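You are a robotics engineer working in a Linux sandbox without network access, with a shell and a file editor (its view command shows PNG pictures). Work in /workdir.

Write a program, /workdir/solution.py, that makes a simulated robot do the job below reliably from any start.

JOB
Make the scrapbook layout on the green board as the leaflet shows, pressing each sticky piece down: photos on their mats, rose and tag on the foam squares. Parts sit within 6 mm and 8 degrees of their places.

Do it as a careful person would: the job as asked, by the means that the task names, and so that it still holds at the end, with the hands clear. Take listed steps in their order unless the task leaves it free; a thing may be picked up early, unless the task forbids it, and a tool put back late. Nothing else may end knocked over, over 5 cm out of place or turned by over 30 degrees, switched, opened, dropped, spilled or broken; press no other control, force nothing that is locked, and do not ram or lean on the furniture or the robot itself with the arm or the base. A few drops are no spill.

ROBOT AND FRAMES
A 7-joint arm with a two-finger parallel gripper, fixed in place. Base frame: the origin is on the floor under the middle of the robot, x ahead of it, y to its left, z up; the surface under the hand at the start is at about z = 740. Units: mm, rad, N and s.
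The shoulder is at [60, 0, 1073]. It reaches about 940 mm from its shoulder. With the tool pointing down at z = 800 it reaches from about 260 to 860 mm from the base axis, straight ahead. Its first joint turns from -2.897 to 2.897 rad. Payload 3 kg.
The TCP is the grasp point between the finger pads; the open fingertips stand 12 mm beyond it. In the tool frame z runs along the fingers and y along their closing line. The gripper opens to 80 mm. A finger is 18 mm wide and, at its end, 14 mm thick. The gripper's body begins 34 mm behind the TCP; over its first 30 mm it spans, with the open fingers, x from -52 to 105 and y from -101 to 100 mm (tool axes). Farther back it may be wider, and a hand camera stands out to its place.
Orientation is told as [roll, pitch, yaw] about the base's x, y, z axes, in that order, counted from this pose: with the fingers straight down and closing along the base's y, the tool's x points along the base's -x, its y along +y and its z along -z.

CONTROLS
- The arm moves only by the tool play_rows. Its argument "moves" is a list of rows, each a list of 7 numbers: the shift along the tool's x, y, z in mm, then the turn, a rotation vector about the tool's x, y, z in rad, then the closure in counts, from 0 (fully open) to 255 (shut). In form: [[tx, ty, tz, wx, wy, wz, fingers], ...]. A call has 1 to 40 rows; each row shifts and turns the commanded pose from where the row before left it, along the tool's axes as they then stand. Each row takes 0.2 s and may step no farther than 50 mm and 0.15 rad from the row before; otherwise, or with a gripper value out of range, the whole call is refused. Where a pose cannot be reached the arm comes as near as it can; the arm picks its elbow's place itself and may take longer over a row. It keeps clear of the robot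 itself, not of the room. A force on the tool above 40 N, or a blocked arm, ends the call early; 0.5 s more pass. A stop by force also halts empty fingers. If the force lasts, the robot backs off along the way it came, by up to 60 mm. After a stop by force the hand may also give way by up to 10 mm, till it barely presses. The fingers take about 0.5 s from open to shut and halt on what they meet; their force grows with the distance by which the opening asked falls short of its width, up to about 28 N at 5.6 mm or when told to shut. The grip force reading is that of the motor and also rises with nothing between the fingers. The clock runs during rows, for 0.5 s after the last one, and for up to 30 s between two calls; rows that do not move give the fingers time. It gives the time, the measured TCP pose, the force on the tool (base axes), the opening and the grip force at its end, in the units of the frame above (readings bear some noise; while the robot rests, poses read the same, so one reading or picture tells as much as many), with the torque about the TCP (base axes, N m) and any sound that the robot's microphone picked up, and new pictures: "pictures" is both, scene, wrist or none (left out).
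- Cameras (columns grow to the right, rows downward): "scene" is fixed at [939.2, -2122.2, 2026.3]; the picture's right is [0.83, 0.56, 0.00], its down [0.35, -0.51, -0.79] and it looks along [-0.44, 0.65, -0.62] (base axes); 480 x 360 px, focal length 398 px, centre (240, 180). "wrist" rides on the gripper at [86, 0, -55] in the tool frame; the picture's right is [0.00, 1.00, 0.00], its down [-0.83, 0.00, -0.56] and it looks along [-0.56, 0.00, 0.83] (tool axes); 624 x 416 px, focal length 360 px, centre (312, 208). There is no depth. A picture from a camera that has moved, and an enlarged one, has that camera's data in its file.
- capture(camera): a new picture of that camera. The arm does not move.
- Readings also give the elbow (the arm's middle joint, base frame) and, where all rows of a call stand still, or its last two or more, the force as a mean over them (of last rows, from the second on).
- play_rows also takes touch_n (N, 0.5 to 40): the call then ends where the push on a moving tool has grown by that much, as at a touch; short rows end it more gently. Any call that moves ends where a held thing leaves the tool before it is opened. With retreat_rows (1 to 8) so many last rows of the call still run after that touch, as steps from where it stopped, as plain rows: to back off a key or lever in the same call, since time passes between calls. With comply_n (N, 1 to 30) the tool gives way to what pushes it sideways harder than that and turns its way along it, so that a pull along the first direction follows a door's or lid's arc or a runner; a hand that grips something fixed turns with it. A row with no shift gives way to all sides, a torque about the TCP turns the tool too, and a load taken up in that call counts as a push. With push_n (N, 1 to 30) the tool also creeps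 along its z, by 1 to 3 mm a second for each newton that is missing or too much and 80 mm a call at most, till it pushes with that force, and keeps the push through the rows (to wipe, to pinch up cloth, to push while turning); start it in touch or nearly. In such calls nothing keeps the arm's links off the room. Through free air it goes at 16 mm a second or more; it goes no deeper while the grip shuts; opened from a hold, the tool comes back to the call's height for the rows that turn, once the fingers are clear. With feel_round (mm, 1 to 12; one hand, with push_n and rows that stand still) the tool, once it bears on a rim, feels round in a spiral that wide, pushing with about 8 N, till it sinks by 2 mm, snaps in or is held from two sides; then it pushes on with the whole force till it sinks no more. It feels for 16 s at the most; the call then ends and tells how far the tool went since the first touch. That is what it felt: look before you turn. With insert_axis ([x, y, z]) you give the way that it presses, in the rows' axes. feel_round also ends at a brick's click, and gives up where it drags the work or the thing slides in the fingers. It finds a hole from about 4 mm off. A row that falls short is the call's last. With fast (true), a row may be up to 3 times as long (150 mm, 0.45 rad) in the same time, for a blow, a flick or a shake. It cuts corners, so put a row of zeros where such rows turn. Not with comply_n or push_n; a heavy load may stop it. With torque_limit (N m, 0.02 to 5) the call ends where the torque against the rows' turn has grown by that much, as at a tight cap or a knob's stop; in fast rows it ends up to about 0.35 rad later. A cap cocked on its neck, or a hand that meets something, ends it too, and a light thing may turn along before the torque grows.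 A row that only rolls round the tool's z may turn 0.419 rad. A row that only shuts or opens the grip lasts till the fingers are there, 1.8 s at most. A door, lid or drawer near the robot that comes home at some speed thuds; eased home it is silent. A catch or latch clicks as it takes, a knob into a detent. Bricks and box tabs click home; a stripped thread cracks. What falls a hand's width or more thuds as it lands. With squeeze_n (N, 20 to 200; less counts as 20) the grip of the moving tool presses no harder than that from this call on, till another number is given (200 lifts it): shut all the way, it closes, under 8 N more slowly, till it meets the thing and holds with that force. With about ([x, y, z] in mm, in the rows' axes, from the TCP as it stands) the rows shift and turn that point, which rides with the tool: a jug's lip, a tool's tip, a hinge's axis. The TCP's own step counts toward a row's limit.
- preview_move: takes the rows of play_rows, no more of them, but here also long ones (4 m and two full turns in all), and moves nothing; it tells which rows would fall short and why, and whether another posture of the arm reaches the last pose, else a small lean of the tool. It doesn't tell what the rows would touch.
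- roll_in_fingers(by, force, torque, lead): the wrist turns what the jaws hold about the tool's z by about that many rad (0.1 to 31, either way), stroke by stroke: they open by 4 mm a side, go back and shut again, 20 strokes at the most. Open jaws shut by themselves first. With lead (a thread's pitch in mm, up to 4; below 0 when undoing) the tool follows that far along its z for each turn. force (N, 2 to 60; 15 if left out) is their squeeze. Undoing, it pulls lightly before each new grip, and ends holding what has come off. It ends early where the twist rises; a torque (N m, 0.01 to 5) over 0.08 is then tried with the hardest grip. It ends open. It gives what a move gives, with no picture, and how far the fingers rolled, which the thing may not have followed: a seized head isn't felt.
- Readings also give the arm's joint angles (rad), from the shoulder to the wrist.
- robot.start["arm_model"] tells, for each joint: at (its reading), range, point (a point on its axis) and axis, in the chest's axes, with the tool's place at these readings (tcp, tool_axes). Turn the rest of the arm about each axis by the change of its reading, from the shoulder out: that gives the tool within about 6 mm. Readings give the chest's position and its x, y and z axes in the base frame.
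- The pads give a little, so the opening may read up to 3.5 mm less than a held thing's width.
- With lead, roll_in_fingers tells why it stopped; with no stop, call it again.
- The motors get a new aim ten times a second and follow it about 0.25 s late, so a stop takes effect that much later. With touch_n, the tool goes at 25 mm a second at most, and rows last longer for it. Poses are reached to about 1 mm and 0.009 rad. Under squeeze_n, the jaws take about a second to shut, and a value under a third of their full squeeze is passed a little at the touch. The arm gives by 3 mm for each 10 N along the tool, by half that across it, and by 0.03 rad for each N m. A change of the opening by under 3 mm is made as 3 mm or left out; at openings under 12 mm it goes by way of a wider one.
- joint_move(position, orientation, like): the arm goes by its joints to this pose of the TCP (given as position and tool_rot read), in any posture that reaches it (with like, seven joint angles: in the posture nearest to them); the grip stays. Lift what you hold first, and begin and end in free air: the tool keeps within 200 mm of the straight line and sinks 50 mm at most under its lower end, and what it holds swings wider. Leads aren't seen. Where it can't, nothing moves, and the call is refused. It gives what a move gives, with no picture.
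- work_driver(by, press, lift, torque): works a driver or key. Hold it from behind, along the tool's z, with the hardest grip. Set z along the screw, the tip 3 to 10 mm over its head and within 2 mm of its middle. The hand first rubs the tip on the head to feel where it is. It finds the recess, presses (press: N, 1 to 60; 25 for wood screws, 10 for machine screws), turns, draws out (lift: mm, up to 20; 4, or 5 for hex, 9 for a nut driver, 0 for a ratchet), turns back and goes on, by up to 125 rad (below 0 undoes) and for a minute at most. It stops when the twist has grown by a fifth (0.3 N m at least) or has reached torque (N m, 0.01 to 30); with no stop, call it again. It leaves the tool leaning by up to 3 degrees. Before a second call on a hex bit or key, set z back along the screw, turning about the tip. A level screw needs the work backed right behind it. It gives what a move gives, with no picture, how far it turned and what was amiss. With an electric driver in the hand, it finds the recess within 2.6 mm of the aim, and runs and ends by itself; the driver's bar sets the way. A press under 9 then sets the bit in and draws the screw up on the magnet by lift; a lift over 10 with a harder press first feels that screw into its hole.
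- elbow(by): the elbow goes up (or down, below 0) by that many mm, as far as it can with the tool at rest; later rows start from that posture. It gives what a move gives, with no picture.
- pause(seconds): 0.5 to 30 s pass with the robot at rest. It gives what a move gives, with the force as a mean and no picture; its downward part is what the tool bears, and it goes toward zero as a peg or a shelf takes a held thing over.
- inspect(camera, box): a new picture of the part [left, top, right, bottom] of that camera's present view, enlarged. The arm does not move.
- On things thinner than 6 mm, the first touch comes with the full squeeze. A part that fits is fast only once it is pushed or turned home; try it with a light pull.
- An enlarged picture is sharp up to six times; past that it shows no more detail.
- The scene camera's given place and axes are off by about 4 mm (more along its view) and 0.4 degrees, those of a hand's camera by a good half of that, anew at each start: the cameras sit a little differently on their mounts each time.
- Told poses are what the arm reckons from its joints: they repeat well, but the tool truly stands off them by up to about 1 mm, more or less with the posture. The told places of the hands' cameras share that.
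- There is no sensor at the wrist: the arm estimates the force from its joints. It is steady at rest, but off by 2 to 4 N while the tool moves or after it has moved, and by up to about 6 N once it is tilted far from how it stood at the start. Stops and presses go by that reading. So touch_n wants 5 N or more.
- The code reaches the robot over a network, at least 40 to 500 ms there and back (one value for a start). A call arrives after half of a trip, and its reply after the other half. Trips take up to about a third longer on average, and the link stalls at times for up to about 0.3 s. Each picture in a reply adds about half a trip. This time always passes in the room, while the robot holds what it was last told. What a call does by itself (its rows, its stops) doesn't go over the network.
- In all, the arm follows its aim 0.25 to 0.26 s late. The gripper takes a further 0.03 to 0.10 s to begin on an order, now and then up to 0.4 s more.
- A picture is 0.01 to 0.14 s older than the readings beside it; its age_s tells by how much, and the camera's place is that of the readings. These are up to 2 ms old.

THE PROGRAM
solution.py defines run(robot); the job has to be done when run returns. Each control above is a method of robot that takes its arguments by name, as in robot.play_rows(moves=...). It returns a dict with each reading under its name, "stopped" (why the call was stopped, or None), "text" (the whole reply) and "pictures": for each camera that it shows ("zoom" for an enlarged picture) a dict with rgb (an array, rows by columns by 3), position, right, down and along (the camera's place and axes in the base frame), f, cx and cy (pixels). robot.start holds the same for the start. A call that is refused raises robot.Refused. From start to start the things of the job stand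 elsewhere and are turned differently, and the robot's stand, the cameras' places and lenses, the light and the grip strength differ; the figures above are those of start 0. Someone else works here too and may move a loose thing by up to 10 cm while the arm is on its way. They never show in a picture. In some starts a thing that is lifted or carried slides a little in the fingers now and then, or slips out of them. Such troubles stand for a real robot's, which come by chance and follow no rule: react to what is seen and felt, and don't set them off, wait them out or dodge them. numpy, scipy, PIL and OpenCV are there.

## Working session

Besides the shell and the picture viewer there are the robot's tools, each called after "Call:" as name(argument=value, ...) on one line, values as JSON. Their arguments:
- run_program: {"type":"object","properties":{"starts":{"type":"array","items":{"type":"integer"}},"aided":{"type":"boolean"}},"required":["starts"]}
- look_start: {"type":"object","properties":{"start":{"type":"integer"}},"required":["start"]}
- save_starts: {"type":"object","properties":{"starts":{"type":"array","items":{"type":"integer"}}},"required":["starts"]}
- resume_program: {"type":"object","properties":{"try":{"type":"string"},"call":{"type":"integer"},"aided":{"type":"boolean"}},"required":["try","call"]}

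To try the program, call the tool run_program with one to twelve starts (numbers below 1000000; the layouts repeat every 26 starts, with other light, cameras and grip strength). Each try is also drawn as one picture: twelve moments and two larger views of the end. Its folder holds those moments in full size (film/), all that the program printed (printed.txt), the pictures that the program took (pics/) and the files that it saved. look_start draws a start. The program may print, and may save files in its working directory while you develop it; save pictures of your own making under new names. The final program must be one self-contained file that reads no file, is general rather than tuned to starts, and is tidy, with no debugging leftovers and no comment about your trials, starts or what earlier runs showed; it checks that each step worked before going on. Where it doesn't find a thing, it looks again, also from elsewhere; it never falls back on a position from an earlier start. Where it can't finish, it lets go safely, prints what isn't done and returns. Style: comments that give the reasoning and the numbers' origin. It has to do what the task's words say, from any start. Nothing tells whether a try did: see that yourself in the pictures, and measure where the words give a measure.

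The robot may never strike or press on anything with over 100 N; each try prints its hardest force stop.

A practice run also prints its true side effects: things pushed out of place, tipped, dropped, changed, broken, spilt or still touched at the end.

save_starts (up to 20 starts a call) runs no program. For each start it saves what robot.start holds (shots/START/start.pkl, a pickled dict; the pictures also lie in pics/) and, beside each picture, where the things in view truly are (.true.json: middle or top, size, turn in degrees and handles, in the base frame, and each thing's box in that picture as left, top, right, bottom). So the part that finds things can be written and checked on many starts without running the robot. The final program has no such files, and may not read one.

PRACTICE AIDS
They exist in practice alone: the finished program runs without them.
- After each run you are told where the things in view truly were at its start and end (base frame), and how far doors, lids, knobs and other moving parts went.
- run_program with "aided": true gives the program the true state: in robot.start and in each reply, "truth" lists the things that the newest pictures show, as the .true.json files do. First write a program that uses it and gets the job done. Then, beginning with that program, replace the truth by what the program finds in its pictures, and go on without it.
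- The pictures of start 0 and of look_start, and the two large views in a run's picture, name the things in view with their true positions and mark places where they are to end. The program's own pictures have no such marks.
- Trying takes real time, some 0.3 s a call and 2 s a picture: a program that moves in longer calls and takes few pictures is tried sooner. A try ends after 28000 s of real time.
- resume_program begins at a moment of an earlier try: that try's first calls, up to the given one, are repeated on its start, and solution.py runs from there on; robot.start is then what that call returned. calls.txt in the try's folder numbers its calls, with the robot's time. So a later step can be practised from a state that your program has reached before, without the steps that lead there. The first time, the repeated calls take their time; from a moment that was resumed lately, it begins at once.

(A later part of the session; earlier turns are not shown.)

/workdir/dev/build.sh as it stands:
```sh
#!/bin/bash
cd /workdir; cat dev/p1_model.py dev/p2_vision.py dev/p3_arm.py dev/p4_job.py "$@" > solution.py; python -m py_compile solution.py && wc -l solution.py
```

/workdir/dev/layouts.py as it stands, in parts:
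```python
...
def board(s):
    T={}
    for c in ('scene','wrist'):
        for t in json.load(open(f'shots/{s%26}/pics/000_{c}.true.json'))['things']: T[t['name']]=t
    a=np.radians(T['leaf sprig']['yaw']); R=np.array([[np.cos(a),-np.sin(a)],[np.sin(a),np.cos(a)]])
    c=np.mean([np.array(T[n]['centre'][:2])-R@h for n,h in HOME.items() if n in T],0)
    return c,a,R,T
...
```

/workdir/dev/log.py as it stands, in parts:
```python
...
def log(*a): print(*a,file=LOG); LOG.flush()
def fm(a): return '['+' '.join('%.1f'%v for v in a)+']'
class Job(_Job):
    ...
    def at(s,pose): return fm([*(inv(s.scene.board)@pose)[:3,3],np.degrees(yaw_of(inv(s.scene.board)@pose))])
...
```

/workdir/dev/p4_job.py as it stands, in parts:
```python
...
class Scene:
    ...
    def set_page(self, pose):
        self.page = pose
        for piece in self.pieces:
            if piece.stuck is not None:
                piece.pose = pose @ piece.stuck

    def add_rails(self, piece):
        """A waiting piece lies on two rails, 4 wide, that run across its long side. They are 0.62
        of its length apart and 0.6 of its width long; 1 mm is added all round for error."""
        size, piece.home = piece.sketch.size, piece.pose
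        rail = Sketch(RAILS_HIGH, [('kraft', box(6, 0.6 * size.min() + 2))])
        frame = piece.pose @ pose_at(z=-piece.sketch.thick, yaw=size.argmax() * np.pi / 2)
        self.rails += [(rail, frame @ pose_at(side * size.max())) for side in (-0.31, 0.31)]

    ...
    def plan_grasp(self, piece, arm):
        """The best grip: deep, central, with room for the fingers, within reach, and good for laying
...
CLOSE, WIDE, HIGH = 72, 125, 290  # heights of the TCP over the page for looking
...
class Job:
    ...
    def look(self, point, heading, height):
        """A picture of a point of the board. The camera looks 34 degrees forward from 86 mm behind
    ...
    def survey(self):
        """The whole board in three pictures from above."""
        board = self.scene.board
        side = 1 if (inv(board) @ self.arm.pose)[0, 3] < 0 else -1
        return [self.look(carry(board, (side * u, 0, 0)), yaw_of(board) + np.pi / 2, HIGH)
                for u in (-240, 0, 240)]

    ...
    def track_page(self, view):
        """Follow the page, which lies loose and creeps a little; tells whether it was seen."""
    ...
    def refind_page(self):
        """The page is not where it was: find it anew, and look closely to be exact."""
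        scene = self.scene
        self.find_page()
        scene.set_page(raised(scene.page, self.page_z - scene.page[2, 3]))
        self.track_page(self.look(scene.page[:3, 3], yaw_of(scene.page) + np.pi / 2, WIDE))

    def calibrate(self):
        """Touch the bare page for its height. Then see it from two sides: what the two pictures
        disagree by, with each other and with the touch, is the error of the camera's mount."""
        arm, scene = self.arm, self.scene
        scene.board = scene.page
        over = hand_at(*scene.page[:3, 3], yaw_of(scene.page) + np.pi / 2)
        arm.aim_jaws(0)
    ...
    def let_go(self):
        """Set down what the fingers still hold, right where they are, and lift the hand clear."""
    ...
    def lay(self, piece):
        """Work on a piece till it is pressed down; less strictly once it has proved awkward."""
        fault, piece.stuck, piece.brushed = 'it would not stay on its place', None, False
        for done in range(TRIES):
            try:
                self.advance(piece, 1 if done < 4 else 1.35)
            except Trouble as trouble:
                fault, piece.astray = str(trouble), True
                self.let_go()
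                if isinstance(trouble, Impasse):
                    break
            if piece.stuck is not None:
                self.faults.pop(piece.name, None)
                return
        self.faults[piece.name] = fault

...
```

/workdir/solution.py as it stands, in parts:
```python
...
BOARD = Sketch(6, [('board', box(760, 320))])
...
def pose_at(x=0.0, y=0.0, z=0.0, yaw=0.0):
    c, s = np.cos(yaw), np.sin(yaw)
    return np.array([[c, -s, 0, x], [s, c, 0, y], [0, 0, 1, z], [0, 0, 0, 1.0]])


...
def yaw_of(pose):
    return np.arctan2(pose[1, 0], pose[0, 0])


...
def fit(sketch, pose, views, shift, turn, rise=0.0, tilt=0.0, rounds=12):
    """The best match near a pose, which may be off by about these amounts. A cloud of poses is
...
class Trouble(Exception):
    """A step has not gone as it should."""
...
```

View /workdir/runs/046_start2006/film.png

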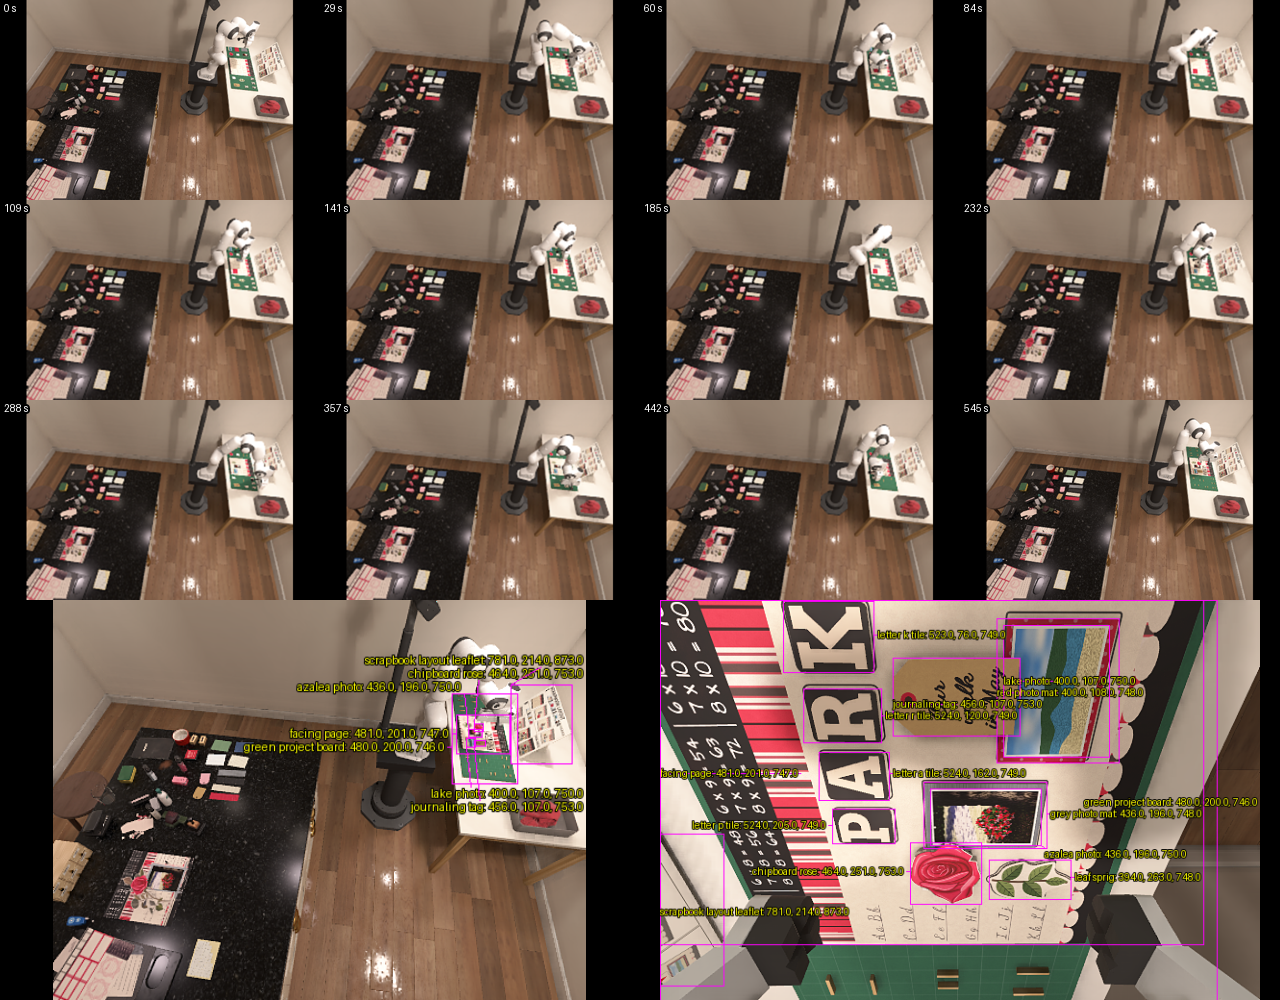

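```bash
cd /workdir && cat dev/log.py; cat dev/x5.py; cat dev/sum.sh
```

```text
# ---- development wrapper: logs against the truth, never decides by it ----
import pickle, time, traceback
TN={'red mat':'red photo mat','grey mat':'grey photo mat','letter P':'letter p tile','letter A':'letter a tile','letter R':'letter r tile','letter K':'letter k tile','left foam square':'large foam square','right foam square':'large foam square','tag':'journaling tag','rose':'chipboard rose'}
DROP=0.0
_Job=Job; LOG=open('log.txt','w'); SAVE=[]
def log(*a): print(*a,file=LOG); LOG.flush()
def fm(a): return '['+' '.join('%.1f'%v for v in a)+']'
class Job(_Job):
    truth=[]; rng=np.random.default_rng()
    def view_of(s,reply):
        v=_Job.view_of(s,reply); s.truth=reply.get('truth',[])
        r={k:x for k,x in {**s.arm.reply,**reply}.items() if k in('position','tool_rot','finger_gap','truth','time_s')}
        pic=dict(reply['pictures']['wrist']); pic['png']=cv2.imencode('.png',pic.pop('rgb'))[1]; r['pic']=pic
        v.n=len(SAVE); SAVE.append(dict(kind='view',reply=r,tint=s.tint,mount=s.mount_error)); return v
    def state(s):
        sc=s.scene; return dict(page=sc.page,board=sc.board,rails=[(k.size,p) for k,p in sc.rails],pieces=[(p.pose,p.stuck) for p in sc.pieces])
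    def vs(s,name,pose,sk):
        c=[t for t in s.truth if t['name']==TN.get(name,name) and 'yaw' in t]
        if not c: return 'no truth'
        mid=carry(pose,(0,0,-sk.thick/2)); t=min(c,key=lambda t:norm(mid-t['centre']))
        return 'err %s yaw %.1f tilt %.0f/%s'%(fm(s.scene.board[:3,:3].T@(mid-t['centre'])),np.degrees(wrap(yaw_of(pose)-np.radians(t['yaw']),2*np.pi/sk.turns)),np.degrees(tilt_of(pose)),t['tilt'])
    def at(s,pose): return fm([*(inv(s.scene.board)@pose)[:3,3],np.degrees(yaw_of(inv(s.scene.board)@pose))])
    def find_page(s):
        _Job.find_page(s); log('page',fm(s.scene.page[:3,3]),np.degrees(yaw_of(s.scene.page)).round(1),'tint',s.tint.round(2),'t',s.arm.reply['time_s'])
    def calibrate(s):
        _Job.calibrate(s); log('cal z %.1f'%s.page_z,fm(s.mount_error),s.vs('facing page',s.scene.page,PAGE))
    def take_stock(s):
        _Job.take_stock(s); log('stock',[(p.name,None if p.pose is None else s.at(p.pose)) for p in s.scene.pieces])
    def believes(s,piece,m,views):
        b=_Job.believes(s,piece,m,views); log('  see',piece.name,b,'q %.2f c %.2f e %.2f s %.2f'%(m.quality,m.colour,m.edge,m.seen),s.at(m.pose),s.vs(piece.name,m.pose,piece.sketch),'v',[v.n for v in views])
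        SAVE.append(dict(kind='believes',piece=piece.name,pose=m.pose,views=[v.n for v in views],state=s.state())); return b
    def hunt(s,piece):
        log('  HUNT',piece.name); SAVE.append(dict(kind='hunt',piece=piece.name,state=s.state())); return _Job.hunt(s,piece)
    def track_page(s,view):
        b=_Job.track_page(s,view); m=Match(PAGE,s.scene.page,[view.without([p.body() for p in s.scene.others(None)])]); log('    page',b,'e %.2f s %.2f'%(m.edge,m.seen),s.at(s.scene.page),s.vs('facing page',s.scene.page,PAGE)); return b
    def check_grip(s,piece,view):
        p0=piece.pose; _Job.check_grip(s,piece,view); m=Match(piece.sketch,piece.pose,[view]); e=inv(p0)@piece.pose
        log('    grip e %.2f gap %.1f'%(m.edge,s.arm.gap),'slid',fm([*e[:3,3],np.degrees(yaw_of(e)),np.degrees(tilt_of(e))]),s.vs(piece.name,piece.pose,piece.sketch),'v',view.n)
        SAVE.append(dict(kind='grip',piece=piece.name,pose=p0,views=[view.n],state=s.state()))
    def push(s,piece,start,shift):
        log('  PUSH',s.at(start),fm(s.scene.board[:3,:3].T@shift))
        try: _Job.push(s,piece,start,shift)
        except Trouble as e: log('  TROUBLE pick push',e); raise
    def pick(s,piece,g):
        log('  pick',g.key,'bite %.1f+%.1f w %.1f open %.1f tight %s lean %.2f'%(g.bite,piece.deeper,g.width,g.opening,g.tight,tilt_of(g.tool)),[o.name for o in g.near],'t',s.arm.reply['time_s'])
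        try: _Job.pick(s,piece,g)
        except Trouble as e: log('  TROUBLE pick',e,'gap',s.arm.gap,'dz %.1f'%(s.arm.pose[2,3]-g.tool[2,3])); raise
    def place(s,piece):
        try:
            if getattr(piece,'drops',0)<1 and s.rng.random()<DROP:
                piece.drops=1; a=s.arm.pose; b=s.carrying_height(piece,s.release_pose(piece)); t=s.rng.uniform(0.05,1.0) if s.rng.random()<0.85 else 1-s.rng.uniform(4,35)/apart(a,b)
                g=(b if t>0.5 else a).copy(); g[:3,3]=a[:3,3]+t*(b[:3,3]-a[:3,3]); g=g@motions([0,0,0,0,s.rng.normal()*0.08,s.rng.normal()*0.1])[0]; g=raised(g,4)
                if not s.arm.reaches(g): g=a
                s.carry_to(piece,g,step=25); s.arm.set_jaws(s.in_hand.width+8); log('  FORCED DROP at',s.at(piece.pose))
                s.arm.move(raised(s.arm.pose,15)); s.arm.set_jaws(0); piece.pose=pose_at(*s.rng.normal(size=2)*20)@piece.pose; raise Trouble('forced')
            _Job.place(s,piece)
        except Trouble as e: log('  TROUBLE place',e,'gap',s.arm.gap,s.at(piece.pose)); raise
    def press(s,piece):
        log('  press miss',fm(s.scene.miss(piece)),'t',s.arm.reply['time_s']); mv=s.arm.move
        def move(goal,**k):
            mv(goal,**k)
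            if k.get('rest')==4: log('    F',fm(s.scene.board[:3,:3].T@s.arm.reply['contact_force']),'d',fm(s.scene.board[:3,:3].T@(s.arm.pose-goal)[:3,3]-[0,0,5]))
        s.arm.move=move
        try: _Job.press(s,piece)
        except Trouble as e: log('  TROUBLE press',e); raise
        finally: del s.arm.move
    def amiss(s):
        f=_Job.amiss(s); T={}; log('END amiss',[p.name for p in f]) if f else 0
        for t in s.truth: T.setdefault(t['name'],[]).append(t)
        if 'facing page' in T:
            pg=T['facing page'][0]; P=pose_at(*pg['centre'],np.radians(pg['yaw'])); out=[]
            for p in s.scene.pieces:
                c=[t for t in T.get(TN.get(p.name,p.name),[]) if 'yaw' in t]
                if not c: out.append(p.name[:6]+' unseen'); continue
                e=min(((carry(inv(P),t['centre'])[:2]-p.place,t) for t in c),key=lambda x:norm(x[0]))
                out.append('%s %.1f/%.0f'%(p.name.replace('letter ','')[:6],norm(e[0]),np.degrees(wrap(np.radians(e[1]['yaw']-pg['yaw']),2*np.pi/p.sketch.turns))))
            log('END',', '.join(out))
        log('PAGE',s.at(s.scene.page),'t',s.arm.reply['time_s']); return f
    def came_along(s,piece,others,at):
        b=_Job.came_along(s,piece,others,at); n=len(SAVE)-1
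        log('    ALONG',b,[(o.name,s.vs(o.name,o.pose,o.sketch)) for o in others],'v',n); SAVE.append(dict(kind='along',piece=piece.name,others=[o.name for o in others],moved=s.arm.pose@inv(at),views=[n],state=s.state())); return b
    def restore_page(s):
        log('PAGE before',s.at(s.scene.page)); _Job.restore_page(s)
    def lay(s,piece):
        log(piece.name); _Job.lay(s,piece)
_run=run
def run(robot):
    t0=time.process_time()
    try: _run(robot)
    except Exception: traceback.print_exc(); raise
    finally:
        log('cpu',time.process_time()-t0); pickle.dump(SAVE,open('save.pkl','wb'))

_J2=Job
class Job(_J2):
    def take_stock(s):
        _J2.take_stock(s); sc=s.scene
        for i in s.rng.permutation(13)[:5]:
            p=sc.pieces[i]; log('  forget',p.name)
            sc.rails=[r for r in sc.rails if apart(r[1],p.pose)>0.31*p.sketch.size.max()+1]; p.pose=p.home=None
#!/bin/bash
for d in "$@"; do echo "== $d: $(cat $d/printed.txt | head -5 | cut -c1-300)"; awk '/^[a-z]/&&!/^(page|cal|stock|cpu)/{if(o!="")print n": "o; n=$0;o=""} /FORCED/{o=o"D "} /TROUBLE place/&&!/forced/{o=o"SLIP "} /TROUBLE pick/{o=o"x("$3$5$6$7") "} /TROUBLE press/{o=o"PRESS("$6" "$9") "} /PUSH/{o=o"PUSH "} /UPSET/{o=o"UPSET "} /HUNT/{o=o"h "} /see .* False/{o=o"- "} /ALONG/{o=o"A"substr($2,1,1)" "} /page False/{o=o"pg? "} /^  pick/&&/tight True/{o=o"t "} /^(END|PAGE|cpu)/{if(o!="")print n": "o;o="";print substr($0,1,220)}' $d/log.txt | sed 's/thefingers//g' | tr '\n' '|' | sed 's/left f unseen, right  unseen, //; s/|cpu.*//'; echo; done | sed 's/All pieces are pressed down on their places./OK/'
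```

```bash
cd /workdir && python - <<'EOF'
def sub(path, old, new):
    s = open(path).read()
    assert s.count(old) == 1, (path, old, s.count(old))
    open(path, 'w').write(s.replace(old, new))
p4='dev/p4_job.py'
sub(p4, '''    def add_rails(self, piece):''', '''    def move_board(self, motion):
        """Someone has moved the board, and with it the rails and the pieces that wait on them."""
        self.board = motion @ self.board
        self.rails = [(rail, motion @ pose) for rail, pose in self.rails]
        for piece in self.pieces:
            if piece.home is not None:
                piece.home = motion @ piece.home
                if piece.stuck is None and not piece.astray:
                    piece.pose = motion @ piece.pose

    def add_rails(self, piece):''')
sub(p4, '''        """The page is not where it was: find it anew, and look closely to be exact."""
        scene = self.scene
''', '''        """The page is not where it was: find it anew, look closely to be exact, and see whether the
        board has gone with it."""
        scene, before = self.scene, self.scene.page
''')
sub(p4, '''        self.track_page(self.look(scene.page[:3, 3], yaw_of(scene.page) + np.pi / 2, WIDE))

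''', '''        self.track_page(self.look(scene.page[:3, 3], yaw_of(scene.page) + np.pi / 2, WIDE))
        motion, views = scene.page @ inv(before), self.survey()
        stayed, moved = (fit(BOARD, pose, views, 2, 0.005)
                         for pose in (scene.board, motion @ scene.board))
        if moved.quality > stayed.quality + 0.05:
            scene.move_board(motion)

''')
sub(p4, '''                fault, piece.astray = str(trouble), True
                self.let_go()
''', '''                fault, piece.astray = str(trouble), True
                print(f'Setback with the {piece.name}: {fault}.')
                self.let_go()
''')
EOF
cat > dev/x6.py <<'EOF'

_J2=Job
class Job(_J2):
    when=None; count=0; where=None
    def fake(s,kind):
        if s.when is None:
            s.when=int(s.rng.integers(0,13)); s.where=s.rng.choice(['lay','lay','place','pick'])
        if s.count==s.when and kind==s.where and not getattr(s,'did',0):
            s.did=1; sc=s.scene; a=s.rng.uniform(np.pi*0.95,2.05*np.pi); d=s.rng.uniform(30,100)
            m=sc.board@pose_at(d*np.cos(a),d*np.sin(a),0,s.rng.normal()*0.05)@inv(sc.board)
            log('  UPSET fake board move',kind,fm([d*np.cos(a),d*np.sin(a),np.degrees(yaw_of(m))]))
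            s.true_board=sc.board
            held=s.in_hand.piece if s.in_hand else None; keep=held and held.pose
            sc.move_board(m); sc.set_page(m@sc.page)
            if held: held.pose=keep
            return m
    def lay(s,piece):
        s.count=s.scene.pieces.index(piece); s.fake('lay'); _J2.lay(s,piece)
    def place(s,piece):
        s.fake('place'); _J2.place(s,piece)
    def pick(s,piece,g):
        m=s.fake('pick')
        if m is not None:
            try: g=s.scene.plan_grasp(piece,s.arm)
            except Impasse: raise Trouble('fake')
        _J2.pick(s,piece,g)
    def refind_page(s):
        _J2.refind_page(s); log('  REFOUND board err',s.at(getattr(s,'true_board',s.scene.board)))
EOF
dev/build.sh dev/log.py dev/x6.py
```

```text
1497 solution.py
```

Call:
run_program(starts=[2114,2115,2116,2117,2118,2119], aided=true)

```text
start 2114: the program ran to its end; ended at 504 s after 324 calls; force stops 0; side effects: none; picture: runs/047_start2114/film.png
truly, at the start (base frame, mm): grey photo mat middle [620.0, 480.0, 754.0], turned -90.0 degrees; azalea photo middle [620.0, 375.0, 754.0], turned -90.0 degrees; red photo mat middle [515.0, 475.0, 754.0], turned -90.0 degrees; lake photo middle [420.0, 475.0, 754.0], turned -90.0 degrees; large foam square middle [415.0, -65.0, 755.0], turned -90.0 degrees; chipboard rose middle [425.0, 370.0, 754.0], turned -90.0 degrees; journaling tag middle [440.0, -175.0, 754.0], turned -90.0 degrees; leaf sprig middle [510.0, -90.0, 754.0], turned -90.0 degrees; letter p tile middle [645.0, -185.0, 754.0], turned -90.0 degrees; letter a tile middle [645.0, -50.0, 754.0], turned -90.0 degrees; letter r tile middle [555.0, -185.0, 754.0], turned -90.0 degrees; letter k tile middle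 [645.0, -118.0, 754.0], turned -90.0 degrees; facing page middle [530.0, 150.0, 747.0], turned -90.0 degrees; green project board middle [530.0, 150.0, 746.0], turned -90.0 degrees
truly, at the end (base frame, mm): grey photo mat middle [487.0, 145.0, 748.0], turned -90.0 degrees; azalea photo middle [487.0, 145.0, 750.0], turned -90.0 degrees; red photo mat middle [449.0, 57.0, 748.0], turned -90.0 degrees; lake photo middle [449.0, 56.0, 750.0], turned -90.0 degrees; chipboard rose middle [514.0, 199.0, 753.0], turned -89.0 degrees; journaling tag middle [505.0, 56.0, 753.0], turned -90.0 degrees; leaf sprig middle [445.0, 213.0, 748.0], turned -91.0 degrees; letter p tile middle [574.0, 153.0, 749.0], turned -90.0 degrees; letter a tile middle [574.0, 111.0, 749.0], turned -91.0 degrees; letter r tile middle [574.0, 69.0, 749.0], turned -89.0 degrees; letter k tile middle [574.0, 24.0, 749.0], turned -90.0 degrees; facing page middle [531.0, 150.0, 747.0], turned -90.0 degrees; green project board middle [530.0, 150.0, 746.0], turned -90.0 degrees; scrapbook layout leaflet middle [863.0, 235.0, 873.0], turned -83.0 degrees
All pieces are pressed down on their places.

start 2115: the program ran to its end; ended at 564 s after 352 calls; force stops 0; side effects: none; picture: runs/047_start2115/film.png
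truly, at the start (base frame, mm): grey photo mat middle [276.0, 742.0, 754.0], turned -45.0 degrees; azalea photo middle [350.0, 668.0, 754.0], turned -45.0 degrees; red photo mat middle [205.0, 665.0, 754.0], turned -45.0 degrees; lake photo middle [138.0, 598.0, 754.0], turned -45.0 degrees; large foam square middle [516.0, 212.0, 755.0], turned -45.0 degrees; journaling tag middle [612.0, 152.0, 754.0], turned -45.0 degrees; leaf sprig middle [601.0, 262.0, 754.0], turned -45.0 degrees; letter p tile middle [764.0, 290.0, 754.0], turned -45.0 degrees; letter a tile middle [668.0, 385.0, 754.0], turned -45.0 degrees; letter r tile middle [700.0, 226.0, 754.0], turned -45.0 degrees; letter k tile middle [716.0, 337.0, 754.0], turned -45.0 degrees; facing page middle [445.0, 445.0, 747.0], turned -45.0 degrees; green project board middle [445.0, 445.0, 746.0], turned -45.0 degrees
truly, at the end (base frame, mm): grey photo mat middle [417.0, 404.0, 748.0], turned -45.0 degrees; azalea photo middle [417.0, 406.0, 750.0], turned -45.0 degrees; red photo mat middle [454.0, 315.0, 748.0], turned -45.0 degrees; lake photo middle [453.0, 317.0, 750.0], turned -45.0 degrees; chipboard rose middle [400.0, 463.0, 753.0], turned -45.0 degrees; journaling tag middle [494.0, 355.0, 753.0], turned -45.0 degrees; leaf sprig middle [342.0, 425.0, 748.0], turned -46.0 degrees; letter p tile middle [473.0, 473.0, 749.0], turned -45.0 degrees; letter a tile middle [503.0, 442.0, 749.0], turned -45.0 degrees; letter r tile middle [533.0, 412.0, 749.0], turned -45.0 degrees; letter k tile middle [564.0, 382.0, 749.0], turned -45.0 degrees; facing page middle [446.0, 440.0, 747.0], turned -45.0 degrees; green project board middle [443.0, 448.0, 746.0], turned -45.0 degrees; scrapbook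 layout leaflet middle [621.0, 717.0, 873.0], turned -45.0 degrees
All pieces are pressed down on their places.

start 2116: the program ran to its end; ended at 535 s after 312 calls; force stops 0; side effects: none; picture: runs/047_start2116/film.png
truly, at the start (base frame, mm): grey photo mat middle [240.0, 778.0, 754.0], turned -45.0 degrees; azalea photo middle [315.0, 704.0, 754.0], turned -45.0 degrees; red photo mat middle [170.0, 700.0, 754.0], turned -45.0 degrees; lake photo middle [103.0, 633.0, 754.0], turned -45.0 degrees; large foam square middle [247.0, 622.0, 755.0], turned -45.0 degrees; large foam square middle [481.0, 247.0, 755.0], turned -45.0 degrees; chipboard rose middle [180.0, 562.0, 754.0], turned -45.0 degrees; journaling tag middle [576.0, 187.0, 754.0], turned -45.0 degrees; leaf sprig middle [566.0, 297.0, 754.0], turned -45.0 degrees; letter p tile middle [728.0, 325.0, 754.0], turned -45.0 degrees; letter a tile middle [633.0, 421.0, 754.0], turned -45.0 degrees; letter r tile middle [665.0, 262.0, 754.0], turned -45.0 degrees; letter k tile middle [681.0, 373.0, 754.0], turned -45.0 degrees; facing page middle [410.0, 481.0, 747.0], turned -45.0 degrees; green project board middle [410.0, 481.0, 746.0], turned -45.0 degrees
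truly, at the end (base frame, mm): grey photo mat middle [383.0, 447.0, 748.0], turned -45.0 degrees; azalea photo middle [383.0, 447.0, 750.0], turned -45.0 degrees; red photo mat middle [419.0, 358.0, 748.0], turned -45.0 degrees; lake photo middle [419.0, 357.0, 750.0], turned -45.0 degrees; chipboard rose middle [365.0, 506.0, 753.0], turned -45.0 degrees; journaling tag middle [459.0, 397.0, 753.0], turned -45.0 degrees; leaf sprig middle [306.0, 466.0, 748.0], turned -45.0 degrees; letter p tile middle [437.0, 515.0, 749.0], turned -45.0 degrees; letter a tile middle [468.0, 485.0, 749.0], turned -46.0 degrees; letter r tile middle [498.0, 455.0, 749.0], turned -44.0 degrees; letter k tile middle [529.0, 425.0, 749.0], turned -44.0 degrees; facing page middle [410.0, 483.0, 747.0], turned -45.0 degrees; green project board middle [410.0, 481.0, 746.0], turned -45.0 degrees; scrapbook layout leaflet middle [540.0, 772.0, 873.0], turned -46.0 degrees
All pieces are pressed down on their places.

start 2117: the program ran to its end; ended at 608 s after 348 calls; force stops 0; side effects: none; picture: runs/047_start2117/film.png
truly, at the start (base frame, mm): grey photo mat middle [276.0, 742.0, 754.0], turned -45.0 degrees; azalea photo middle [350.0, 668.0, 754.0], turned -45.0 degrees; red photo mat middle [205.0, 665.0, 754.0], turned -45.0 degrees; lake photo middle [138.0, 598.0, 754.0], turned -45.0 degrees; large foam square middle [283.0, 587.0, 755.0], turned -45.0 degrees; large foam square middle [516.0, 212.0, 755.0], turned -45.0 degrees; journaling tag middle [612.0, 152.0, 754.0], turned -45.0 degrees; leaf sprig middle [601.0, 262.0, 754.0], turned -45.0 degrees; letter p tile middle [764.0, 290.0, 754.0], turned -45.0 degrees; letter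 a tile middle [668.0, 385.0, 754.0], turned -45.0 degrees; letter r tile middle [700.0, 226.0, 754.0], turned -45.0 degrees; letter k tile middle [716.0, 337.0, 754.0], turned -45.0 degrees; facing page middle [445.0, 445.0, 747.0], turned -45.0 degrees; green project board middle [445.0, 445.0, 746.0], turned -45.0 degrees
truly, at the end (base frame, mm): grey photo mat middle [419.0, 411.0, 748.0], turned -45.0 degrees; azalea photo middle [419.0, 411.0, 750.0], turned -45.0 degrees; red photo mat middle [454.0, 322.0, 748.0], turned -45.0 degrees; lake photo middle [455.0, 323.0, 750.0], turned -45.0 degrees; chipboard rose middle [401.0, 468.0, 753.0], turned -45.0 degrees; journaling tag middle [494.0, 359.0, 753.0], turned -44.0 degrees; leaf sprig middle [343.0, 430.0, 748.0], turned -46.0 degrees; letter p tile middle [474.0, 479.0, 749.0], turned -45.0 degrees; letter a tile middle [504.0, 449.0, 749.0], turned -45.0 degrees; letter r tile middle [534.0, 419.0, 749.0], turned -44.0 degrees; letter k tile middle [565.0, 388.0, 749.0], turned -45.0 degrees; facing page middle [447.0, 446.0, 747.0], turned -45.0 degrees; green project board middle [445.0, 446.0, 746.0], turned -45.0 degrees; scrapbook layout leaflet middle [708.0, 617.0, 873.0], turned -53.0 degrees
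Setback with the right foam square: stopped in row 4: the force on the tool changed by as much as was asked; the commanded pose now lies on the row's line, as far along as the tool got.
All pieces are pressed down on their places.

start 2118: the program ran to its end; ended at 1006 s after 644 calls; force stops 0; side effects: none; picture: runs/047_start2118/film.png
truly, at the start (base frame, mm): azalea photo middle [570.0, 325.0, 754.0], turned -90.0 degrees; large foam square middle [465.0, 315.0, 755.0], turned -90.0 degrees; large foam square middle [365.0, -115.0, 755.0], turned -90.0 degrees; journaling tag middle [390.0, -225.0, 754.0], turned -90.0 degrees; leaf sprig middle [460.0, -140.0, 754.0], turned -90.0 degrees; letter p tile middle [595.0, -235.0, 754.0], turned -90.0 degrees; letter a tile middle [595.0, -100.0, 754.0], turned -90.0 degrees; letter r tile middle [505.0, -235.0, 754.0], turned -90.0 degrees; letter k tile middle [595.0, -168.0, 754.0], turned -90.0 degrees; facing page middle [480.0, 100.0, 747.0], turned -90.0 degrees; green project board middle [480.0, 100.0, 746.0], turned -90.0 degrees
truly, at the end (base frame, mm): grey photo mat middle [429.0, 70.0, 748.0], turned -93.0 degrees; azalea photo middle [428.0, 70.0, 750.0], turned -92.0 degrees; red photo mat middle [387.0, -16.0, 748.0], turned -93.0 degrees; lake photo middle [387.0, -16.0, 750.0], turned -93.0 degrees; chipboard rose middle [378.0, 293.0, 758.0], turned -91.0 degrees; journaling tag middle [443.0, -19.0, 753.0], turned -93.0 degrees; leaf sprig middle [391.0, 139.0, 748.0], turned -93.0 degrees; letter p tile middle [516.0, 75.0, 749.0], turned -94.0 degrees; letter a tile middle [513.0, 32.0, 749.0], turned -93.0 degrees; letter r tile middle [513.0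, -11.0, 749.0], turned -93.0 degrees; letter k tile middle [511.0, -54.0, 749.0], turned -92.0 degrees; facing page middle [474.0, 73.0, 747.0], turned -93.0 degrees; green project board middle [480.0, 100.0, 746.0], turned -90.0 degrees; scrapbook layout leaflet middle [773.0, 211.0, 873.0], turned -95.0 degrees
Setback with the letter A: not found.
Setback with the rose: the press read 13 N at -1.5 mm from its top.
Setback with the left foam square: not found.
Setback with the rose: the left foam square is not down.
Setback with the letter A: the fingers did not keep hold of it.
Setback with the left foam square: not found.
Setback with the left foam square: not found.
Setback with the rose: the left foam square is not down.
Not done: left foam square (not found), rose (the left foam square is not down)

start 2119: the program ran to its end; ended at 753 s after 417 calls; force stops 0; side effects: none; picture: runs/047_start2119/film.png
truly, at the start (base frame, mm): grey photo mat middle [620.0, 480.0, 754.0], turned -90.0 degrees; azalea photo middle [620.0, 375.0, 754.0], turned -90.0 degrees; red photo mat middle [515.0, 475.0, 754.0], turned -90.0 degrees; lake photo middle [420.0, 475.0, 754.0], turned -90.0 degrees; large foam square middle [515.0, 365.0, 755.0], turned -90.0 degrees; large foam square middle [415.0, -65.0, 755.0], turned -90.0 degrees; chipboard rose middle [425.0, 370.0, 754.0], turned -90.0 degrees; journaling tag middle [440.0, -175.0, 754.0], turned -90.0 degrees; leaf sprig middle [510.0, -90.0, 754.0], turned -90.0 degrees; letter p tile middle [645.0, -185.0, 754.0], turned -90.0 degrees; letter a tile middle [645.0, -50.0, 754.0], turned -90.0 degrees; letter r tile middle [555.0, -185.0, 754.0], turned -90.0 degrees; letter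 k tile middle [645.0, -118.0, 754.0], turned -90.0 degrees; facing page middle [530.0, 150.0, 747.0], turned -90.0 degrees; green project board middle [530.0, 150.0, 746.0], turned -90.0 degrees
truly, at the end (base frame, mm): grey photo mat middle [485.0, 175.0, 749.0], turned -89.0 degrees; azalea photo middle [485.0, 174.0, 750.0], turned -89.0 degrees; red photo mat middle [449.0, 83.0, 748.0], turned -89.0 degrees; lake photo middle [450.0, 84.0, 750.0], turned -89.0 degrees; chipboard rose middle [514.0, 229.0, 753.0], turned -89.0 degrees; journaling tag middle [503.0, 86.0, 753.0], turned -90.0 degrees; leaf sprig middle [444.0, 241.0, 748.0], turned -90.0 degrees; letter p tile middle [571.0, 185.0, 749.0], turned -88.0 degrees; letter a tile middle [572.0, 142.0, 749.0], turned -89.0 degrees; letter r tile middle [573.0, 98.0, 749.0], turned -86.0 degrees; letter k tile middle [573.0, 56.0, 749.0], turned -89.0 degrees; green project board middle [530.0, 150.0, 746.0], turned -90.0 degrees; facing page middle [530.0, 180.0, 747.0], turned -89.0 degrees; scrapbook layout leaflet middle [835.0, 256.0, 873.0], turned -86.0 degrees
Setback with the red mat: stopped in row 9: the held thing left the tool; the commanded pose is now the measured one.
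Setback with the leaf sprig: stopped in row 5: the force on the tool changed by as much as was asked; the commanded pose now lies on the row's line, as far along as the tool got.
All pieces are pressed down on their places.
```

```bash
cd /workdir && for s in 2114 2115 2116 2117 2118 2119; do echo "=== $s"; grep -n -E -A14 'UPSET' runs/047_start$s/log.txt | cut -c1-150; grep -E 'REFOUND|PAGE' runs/047_start$s/log.txt; done
```

```text
=== 2114
76:  UPSET fake board move lay [45.0 -0.6 -0.1]
77-letter K
78-  see letter K True q 0.78 c 0.73 e 0.83 s 1.00 [222.0 116.3 10.0 -0.2] err [-0.8 -0.7 0.1] yaw -0.4 tilt 0/0 v [55]
79-  HUNT letter K
80-    page False e 0.07 s 0.05 [-0.9 0.3 1.5 0.1] err [43.9 -1.6 -0.7] yaw -0.1 tilt 0/0
81-  see letter K True q 0.86 c 0.88 e 0.84 s 1.69 [222.7 116.5 9.8 0.6] err [-0.1 -0.5 -0.1] yaw 0.4 tilt 1/0 v [58, 59]
82-  pick (0, -4) bite 2.8+0.0 w 34.0 open 46.0 tight True lean 0.01 [] t 291.6
83-    grip e 0.92 gap 33.1 slid [-0.2 -0.4 0.0 -0.4 0.0] err [-0.5 -0.3 -0.8] yaw -0.2 tilt 0/1 v 61
84-    page False e 0.12 s 0.12 [-0.9 0.3 1.5 0.1] err [43.9 -1.6 -0.7] yaw -0.1 tilt 0/0
85-page [530.6 151.9 747.9] -90.1 tint [ 0.03  0.03 -0.01] t 320.1
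86-    page True e 0.82 s 0.42 [-45.6 0.9 1.5 0.1] err [-0.9 -1.1 -0.7] yaw -0.1 tilt 0/0
87-  REFOUND board err [-0.3 -0.0 0.0 0.1]
88-  HUNT letter K
89-    page True e 0.92 s 0.23 [-1.5 0.4 1.5 0.3] err [-1.6 -1.0 -0.7] yaw 0.1 tilt 0/0
90-  see letter K True q 0.84 c 0.88 e 0.80 s 2.00 [168.1 42.1 3.0 -0.5] err [-0.8 -0.1 -0.9] yaw -0.7 tilt 0/3 v [70, 71]
  REFOUND board err [-0.3 -0.0 0.0 0.1]
PAGE before [-0.7 0.8 1.5 0.2]
PAGE [-0.8 1.0 1.5 0.3] t 499.6
=== 2115
94:  UPSET fake board move lay [11.2 -41.6 -0.1]
95-right foam square
96-  see right foam square False q 0.00 c 0.02 e 0.59 s 1.00 [214.6 -110.1 12.0 -0.0] err [9.5 -37.7 0.2] yaw -0.2 tilt 0/0 v [67]
97-  HUNT right foam square
98-    page True e 0.62 s 0.09 [-11.2 4.1 1.5 -0.6] err [-0.2 -39.4 -0.6] yaw -0.8 tilt 0/0
99-  see right foam square True q 0.81 c 0.92 e 0.84 s 1.73 [199.3 -70.0 6.3 0.7] err [-6.0 2.4 -5.5] yaw 0.5 tilt 4/0 v [70, 71]
100-  pick (0, 0) bite 4.0+0.0 w 38.0 open 50.0 tight True lean 0.06 [] t 353.4
101-    grip e 0.47 gap 27.8 slid [0.0 0.0 0.0 -0.0 0.0] err [-4.4 1.7 -6.5] yaw 0.4 tilt 0/1 v 73
102-    page False e 0.07 s 0.06 [-11.2 4.1 1.5 -0.6] err [2.7 -39.4 -0.6] yaw -0.8 tilt 0/0
103-page [442.8 451.4 747.3] -45.4 tint [ 0.33 -0.01 -0.01] t 383.4
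104-    page True e 0.84 s 0.28 [-15.6 43.1 1.5 0.1] err [-1.0 -1.1 -0.6] yaw -0.1 tilt 0/0
105-  REFOUND board err [-6.9 2.5 0.0 -0.6]
106-  HUNT right foam square
107-    page True e 0.93 s 0.21 [-11.1 4.9 1.5 -0.9] err [-1.0 -0.3 -0.6] yaw -0.4 tilt 0/0
108-  see right foam square True q 0.76 c 0.88 e 0.84 s 2.00 [88.9 -65.5 10.5 -1.9] err [-1.5 0.1 -0.3] yaw -0.5 tilt 0/0 v [82, 83]
  REFOUND board err [-6.9 2.5 0.0 -0.6]
PAGE before [-12.0 4.5 1.5 -0.5]
PAGE [-3.4 -1.3 1.5 -0.9] t 560.0
=== 2116
52:  UPSET fake board move place [31.6 4.5 -1.0]
53-    grip e 0.83 gap 29.7 slid [0.4 -0.4 0.0 0.7 0.0] err [1.4 -1.5 0.5] yaw -0.2 tilt 0/0 v 39
54-    page False e 0.04 s 0.24 [-1.0 0.9 1.5 0.0] err [32.2 5.2 -0.2] yaw -0.8 tilt 0/0
55-page [410.1 482.1 748.4] -44.8 tint [0.04 0.02 0.01] t 246.3
56-    page True e 0.78 s 0.53 [-32.7 -4.2 1.5 1.0] err [0.4 0.1 -0.2] yaw 0.1 tilt 0/0
57-  REFOUND board err [0.3 0.0 0.0 0.1]
58-  HUNT letter P
59-    page True e 0.85 s 0.35 [-0.5 0.8 1.5 0.3] err [0.9 0.1 -0.2] yaw 0.3 tilt 0/0
60-  see letter P True q 0.83 c 0.82 e 0.84 s 2.00 [28.4 47.2 4.5 0.2] err [1.4 -0.2 0.1] yaw 0.3 tilt 0/0 v [48, 49]
61-  pick (0, 0) bite 2.7+0.0 w 31.0 open 43.0 tight True lean 0.00 [] t 266.1
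62-    grip e 0.86 gap 29.7 slid [1.0 -0.6 0.0 0.8 0.0] err [1.4 -1.1 0.4] yaw 0.1 tilt 0/0 v 51
63-    page True e 0.81 s 0.24 [0.1 0.3 1.5 0.3] err [1.4 -0.5 -0.2] yaw 0.4 tilt 0/0
64-  see letter P True q 0.83 c 0.81 e 0.85 s 1.00 [-4.5 42.7 4.5 0.1] err [1.0 -0.5 0.1] yaw 0.2 tilt 0/0 v [53]
65-    page True e 0.85 s 0.40 [0.2 0.2 1.5 0.2] err [1.5 -0.6 -0.2] yaw 0.3 tilt 0/0
66-  press miss [0.7 0.1] t 292.8
  REFOUND board err [0.3 0.0 0.0 0.1]
PAGE before [-1.2 1.8 1.5 0.4]
PAGE [-1.5 0.9 1.5 0.2] t 530.2
=== 2117
96:  UPSET fake board move pick [-62.2 -8.7 3.6]
97-  pick (0, 0) bite 4.5+0.0 w 38.0 open 50.0 tight False lean 0.00 [] t 393.4
98-  TROUBLE pick stopped in row 4: the force on the tool changed by as much as was asked; the commanded pose now lies on the row's line, as far along
99-  HUNT right foam square
100-    page False e 0.28 s 0.14 [-0.3 1.0 1.5 0.4] err [-62.6 -4.9 0.1] yaw 4.0 tilt 0/0
101-  see right foam square False q 0.24 c 0.51 e 0.44 s 2.00 [188.6 -123.4 9.4 -6.6] err [-79.0 0.2 -1.7] yaw -2.9 tilt 11/0 v [70, 71]
102-    page False e 0.33 s 0.08 [-0.3 1.0 1.5 0.4] err [-62.6 -4.9 0.1] yaw 4.0 tilt 0/0
103-  see right foam square True q 0.78 c 0.86 e 0.96 s 2.00 [267.8 -123.3 11.4 -3.2] err [-0.3 0.1 0.3] yaw 0.4 tilt 1/0 v [75, 76]
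104-  pick (1, 0) bite 4.5+0.0 w 38.0 open 50.0 tight False lean 0.02 [] t 421.2
105-    grip e 0.56 gap 27.7 slid [-0.0 0.0 -0.0 -0.0 0.0] err [0.4 0.2 -0.6] yaw -0.0 tilt 0/1 v 78
106-    page False e 0.08 s 0.05 [-0.3 1.0 1.5 0.4] err [-62.6 -4.9 0.1] yaw 4.0 tilt 0/0
107-page [446.9 445.7 747.5] -44.8 tint [ 0.   -0.05  0.05] t 454.1
108-    page True e 0.79 s 0.34 [62.7 6.1 1.5 -3.4] err [0.4 0.2 0.1] yaw 0.2 tilt 0/0
109-  REFOUND board err [-0.2 -0.3 0.0 0.2]
110-  HUNT right foam square
  REFOUND board err [-0.2 -0.3 0.0 0.2]
PAGE before [-0.4 1.3 1.5 0.5]
PAGE [-0.7 1.3 1.5 0.3] t 602.8
=== 2118
58:  UPSET fake board move lay [30.9 -93.5 -2.6]
59-letter A
60-  see letter A False q 0.02 c 0.00 e 0.17 s 1.00 [200.9 119.0 10.0 1.8] err [40.2 -95.9 1.4] yaw -0.7 tilt 0/0 v [43]
61-  HUNT letter A
62-    page False e 0.10 s 0.17 [-0.3 0.8 1.5 -0.0] err [33.9 -90.6 0.6] yaw -2.5 tilt 0/0
63-  see letter A False q 0.03 c 0.01 e 0.12 s 1.67 [203.4 120.8 10.0 -2.6] err [42.7 -94.1 1.4] yaw -5.1 tilt 0/0 v [46, 47]
64-    page False e 0.08 s 0.26 [-0.3 0.8 1.5 -0.0] err [33.9 -90.6 0.6] yaw -2.5 tilt 0/0
65-  see letter A False q 0.72 c 0.81 e 0.64 s 0.36 [151.0 227.7 -3.0 2.3] err [-9.7 12.9 -11.6] yaw -0.2 tilt 0/0 v [51, 52]
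66-    page False e 0.03 s 0.15 [-0.3 0.8 1.5 -0.0] err [33.9 -90.6 0.6] yaw -2.5 tilt 0/0
67-  see letter A False q 0.71 c 0.80 e 0.62 s 0.28 [219.2 231.0 -3.0 0.0] err [58.5 16.1 -11.6] yaw -2.4 tilt 0/0 v [54, 55]
68-    page False e 0.05 s 0.05 [-0.3 0.8 1.5 -0.0] err [33.9 -90.6 0.6] yaw -2.5 tilt 0/0
69-  see letter A False q 0.50 c 0.58 e 0.43 s 1.42 [297.7 132.8 8.5 15.3] err [136.6 -82.2 -0.0] yaw 12.8 tilt 18/0 v [57, 58]
70-    page False e 0.06 s 0.11 [-0.3 0.8 1.5 -0.0] err [33.9 -90.6 0.6] yaw -2.5 tilt 0/0
71-  see letter A False q 0.48 c 0.60 e 0.38 s 0.40 [-133.3 219.1 -3.0 -177.1] no truth v [63, 64]
72-    page False e 0.08 s 0.12 [-0.3 0.8 1.5 -0.0] err [33.9 -90.6 0.6] yaw -2.5 tilt 0/0
  REFOUND board err [-28.4 4.2 0.0 1.9]
PAGE before [-27.7 3.2 1.5 2.1]
PAGE [-1.9 -1.8 1.5 -1.0] t 1002.1
=== 2119
47:  UPSET fake board move pick [-32.0 0.1 0.2]
48-  pick (0, 0) bite 4.0+0.0 w 43.7 open 55.7 tight False lean 0.00 [] t 217.5
49-  TROUBLE pick stopped in row 5: the force on the tool changed by as much as was asked; the commanded pose now lies on the row's line, as far along
50-  HUNT leaf sprig
51-    page False e 0.09 s 0.17 [0.1 0.3 1.5 0.0] err [-31.9 -0.1 -0.2] yaw 0.4 tilt 0/0
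52-  see leaf sprig True q 0.86 c 0.82 e 0.89 s 2.00 [271.6 -21.4 8.8 0.1] err [-0.2 -0.0 -0.2] yaw 0.5 tilt 1/0 v [38, 39]
53-  pick (0, -4) bite 4.0+0.0 w 43.8 open 55.8 tight False lean 0.01 [] t 230.7
54-    grip e 0.80 gap 43.7 slid [-0.4 1.1 0.0 0.9 0.0] err [-0.1 1.0 -0.5] yaw 1.6 tilt 0/1 v 41
55-    page True e 0.66 s 0.11 [7.3 1.1 1.5 -0.4] err [-24.7 0.7 -0.2] yaw 0.0 tilt 0/0
56-  see leaf sprig True q 0.73 c 0.76 e 0.70 s 1.00 [-55.9 -85.2 3.5 -1.5] err [-0.3 -0.3 0.5] yaw -0.1 tilt 0/0 v [43]
57-    page True e 0.72 s 0.26 [31.9 0.9 1.5 -0.4] err [-0.1 0.5 -0.2] yaw 0.0 tilt 0/0
58-  pick (0, -4) bite 1.7+0.0 w 43.8 open 55.8 tight True lean 0.00 [] t 256.1
59-    grip e 0.82 gap 43.9 slid [-1.4 -0.1 0.0 0.6 0.0] err [-0.7 -0.2 -0.2] yaw 0.5 tilt 0/0 v 45
60-    page True e 0.92 s 0.13 [31.9 0.7 1.5 -0.3] err [-0.1 0.3 -0.2] yaw 0.2 tilt 0/0
61-  see leaf sprig True q 0.74 c 0.76 e 0.72 s 1.00 [-30.6 -84.2 3.5 -0.9] err [-0.0 -0.0 0.5] yaw 0.5 tilt 0/0 v [47]
PAGE before [32.1 1.6 1.5 0.1]
PAGE [1.7 -0.5 1.5 0.9] t 747.9
```

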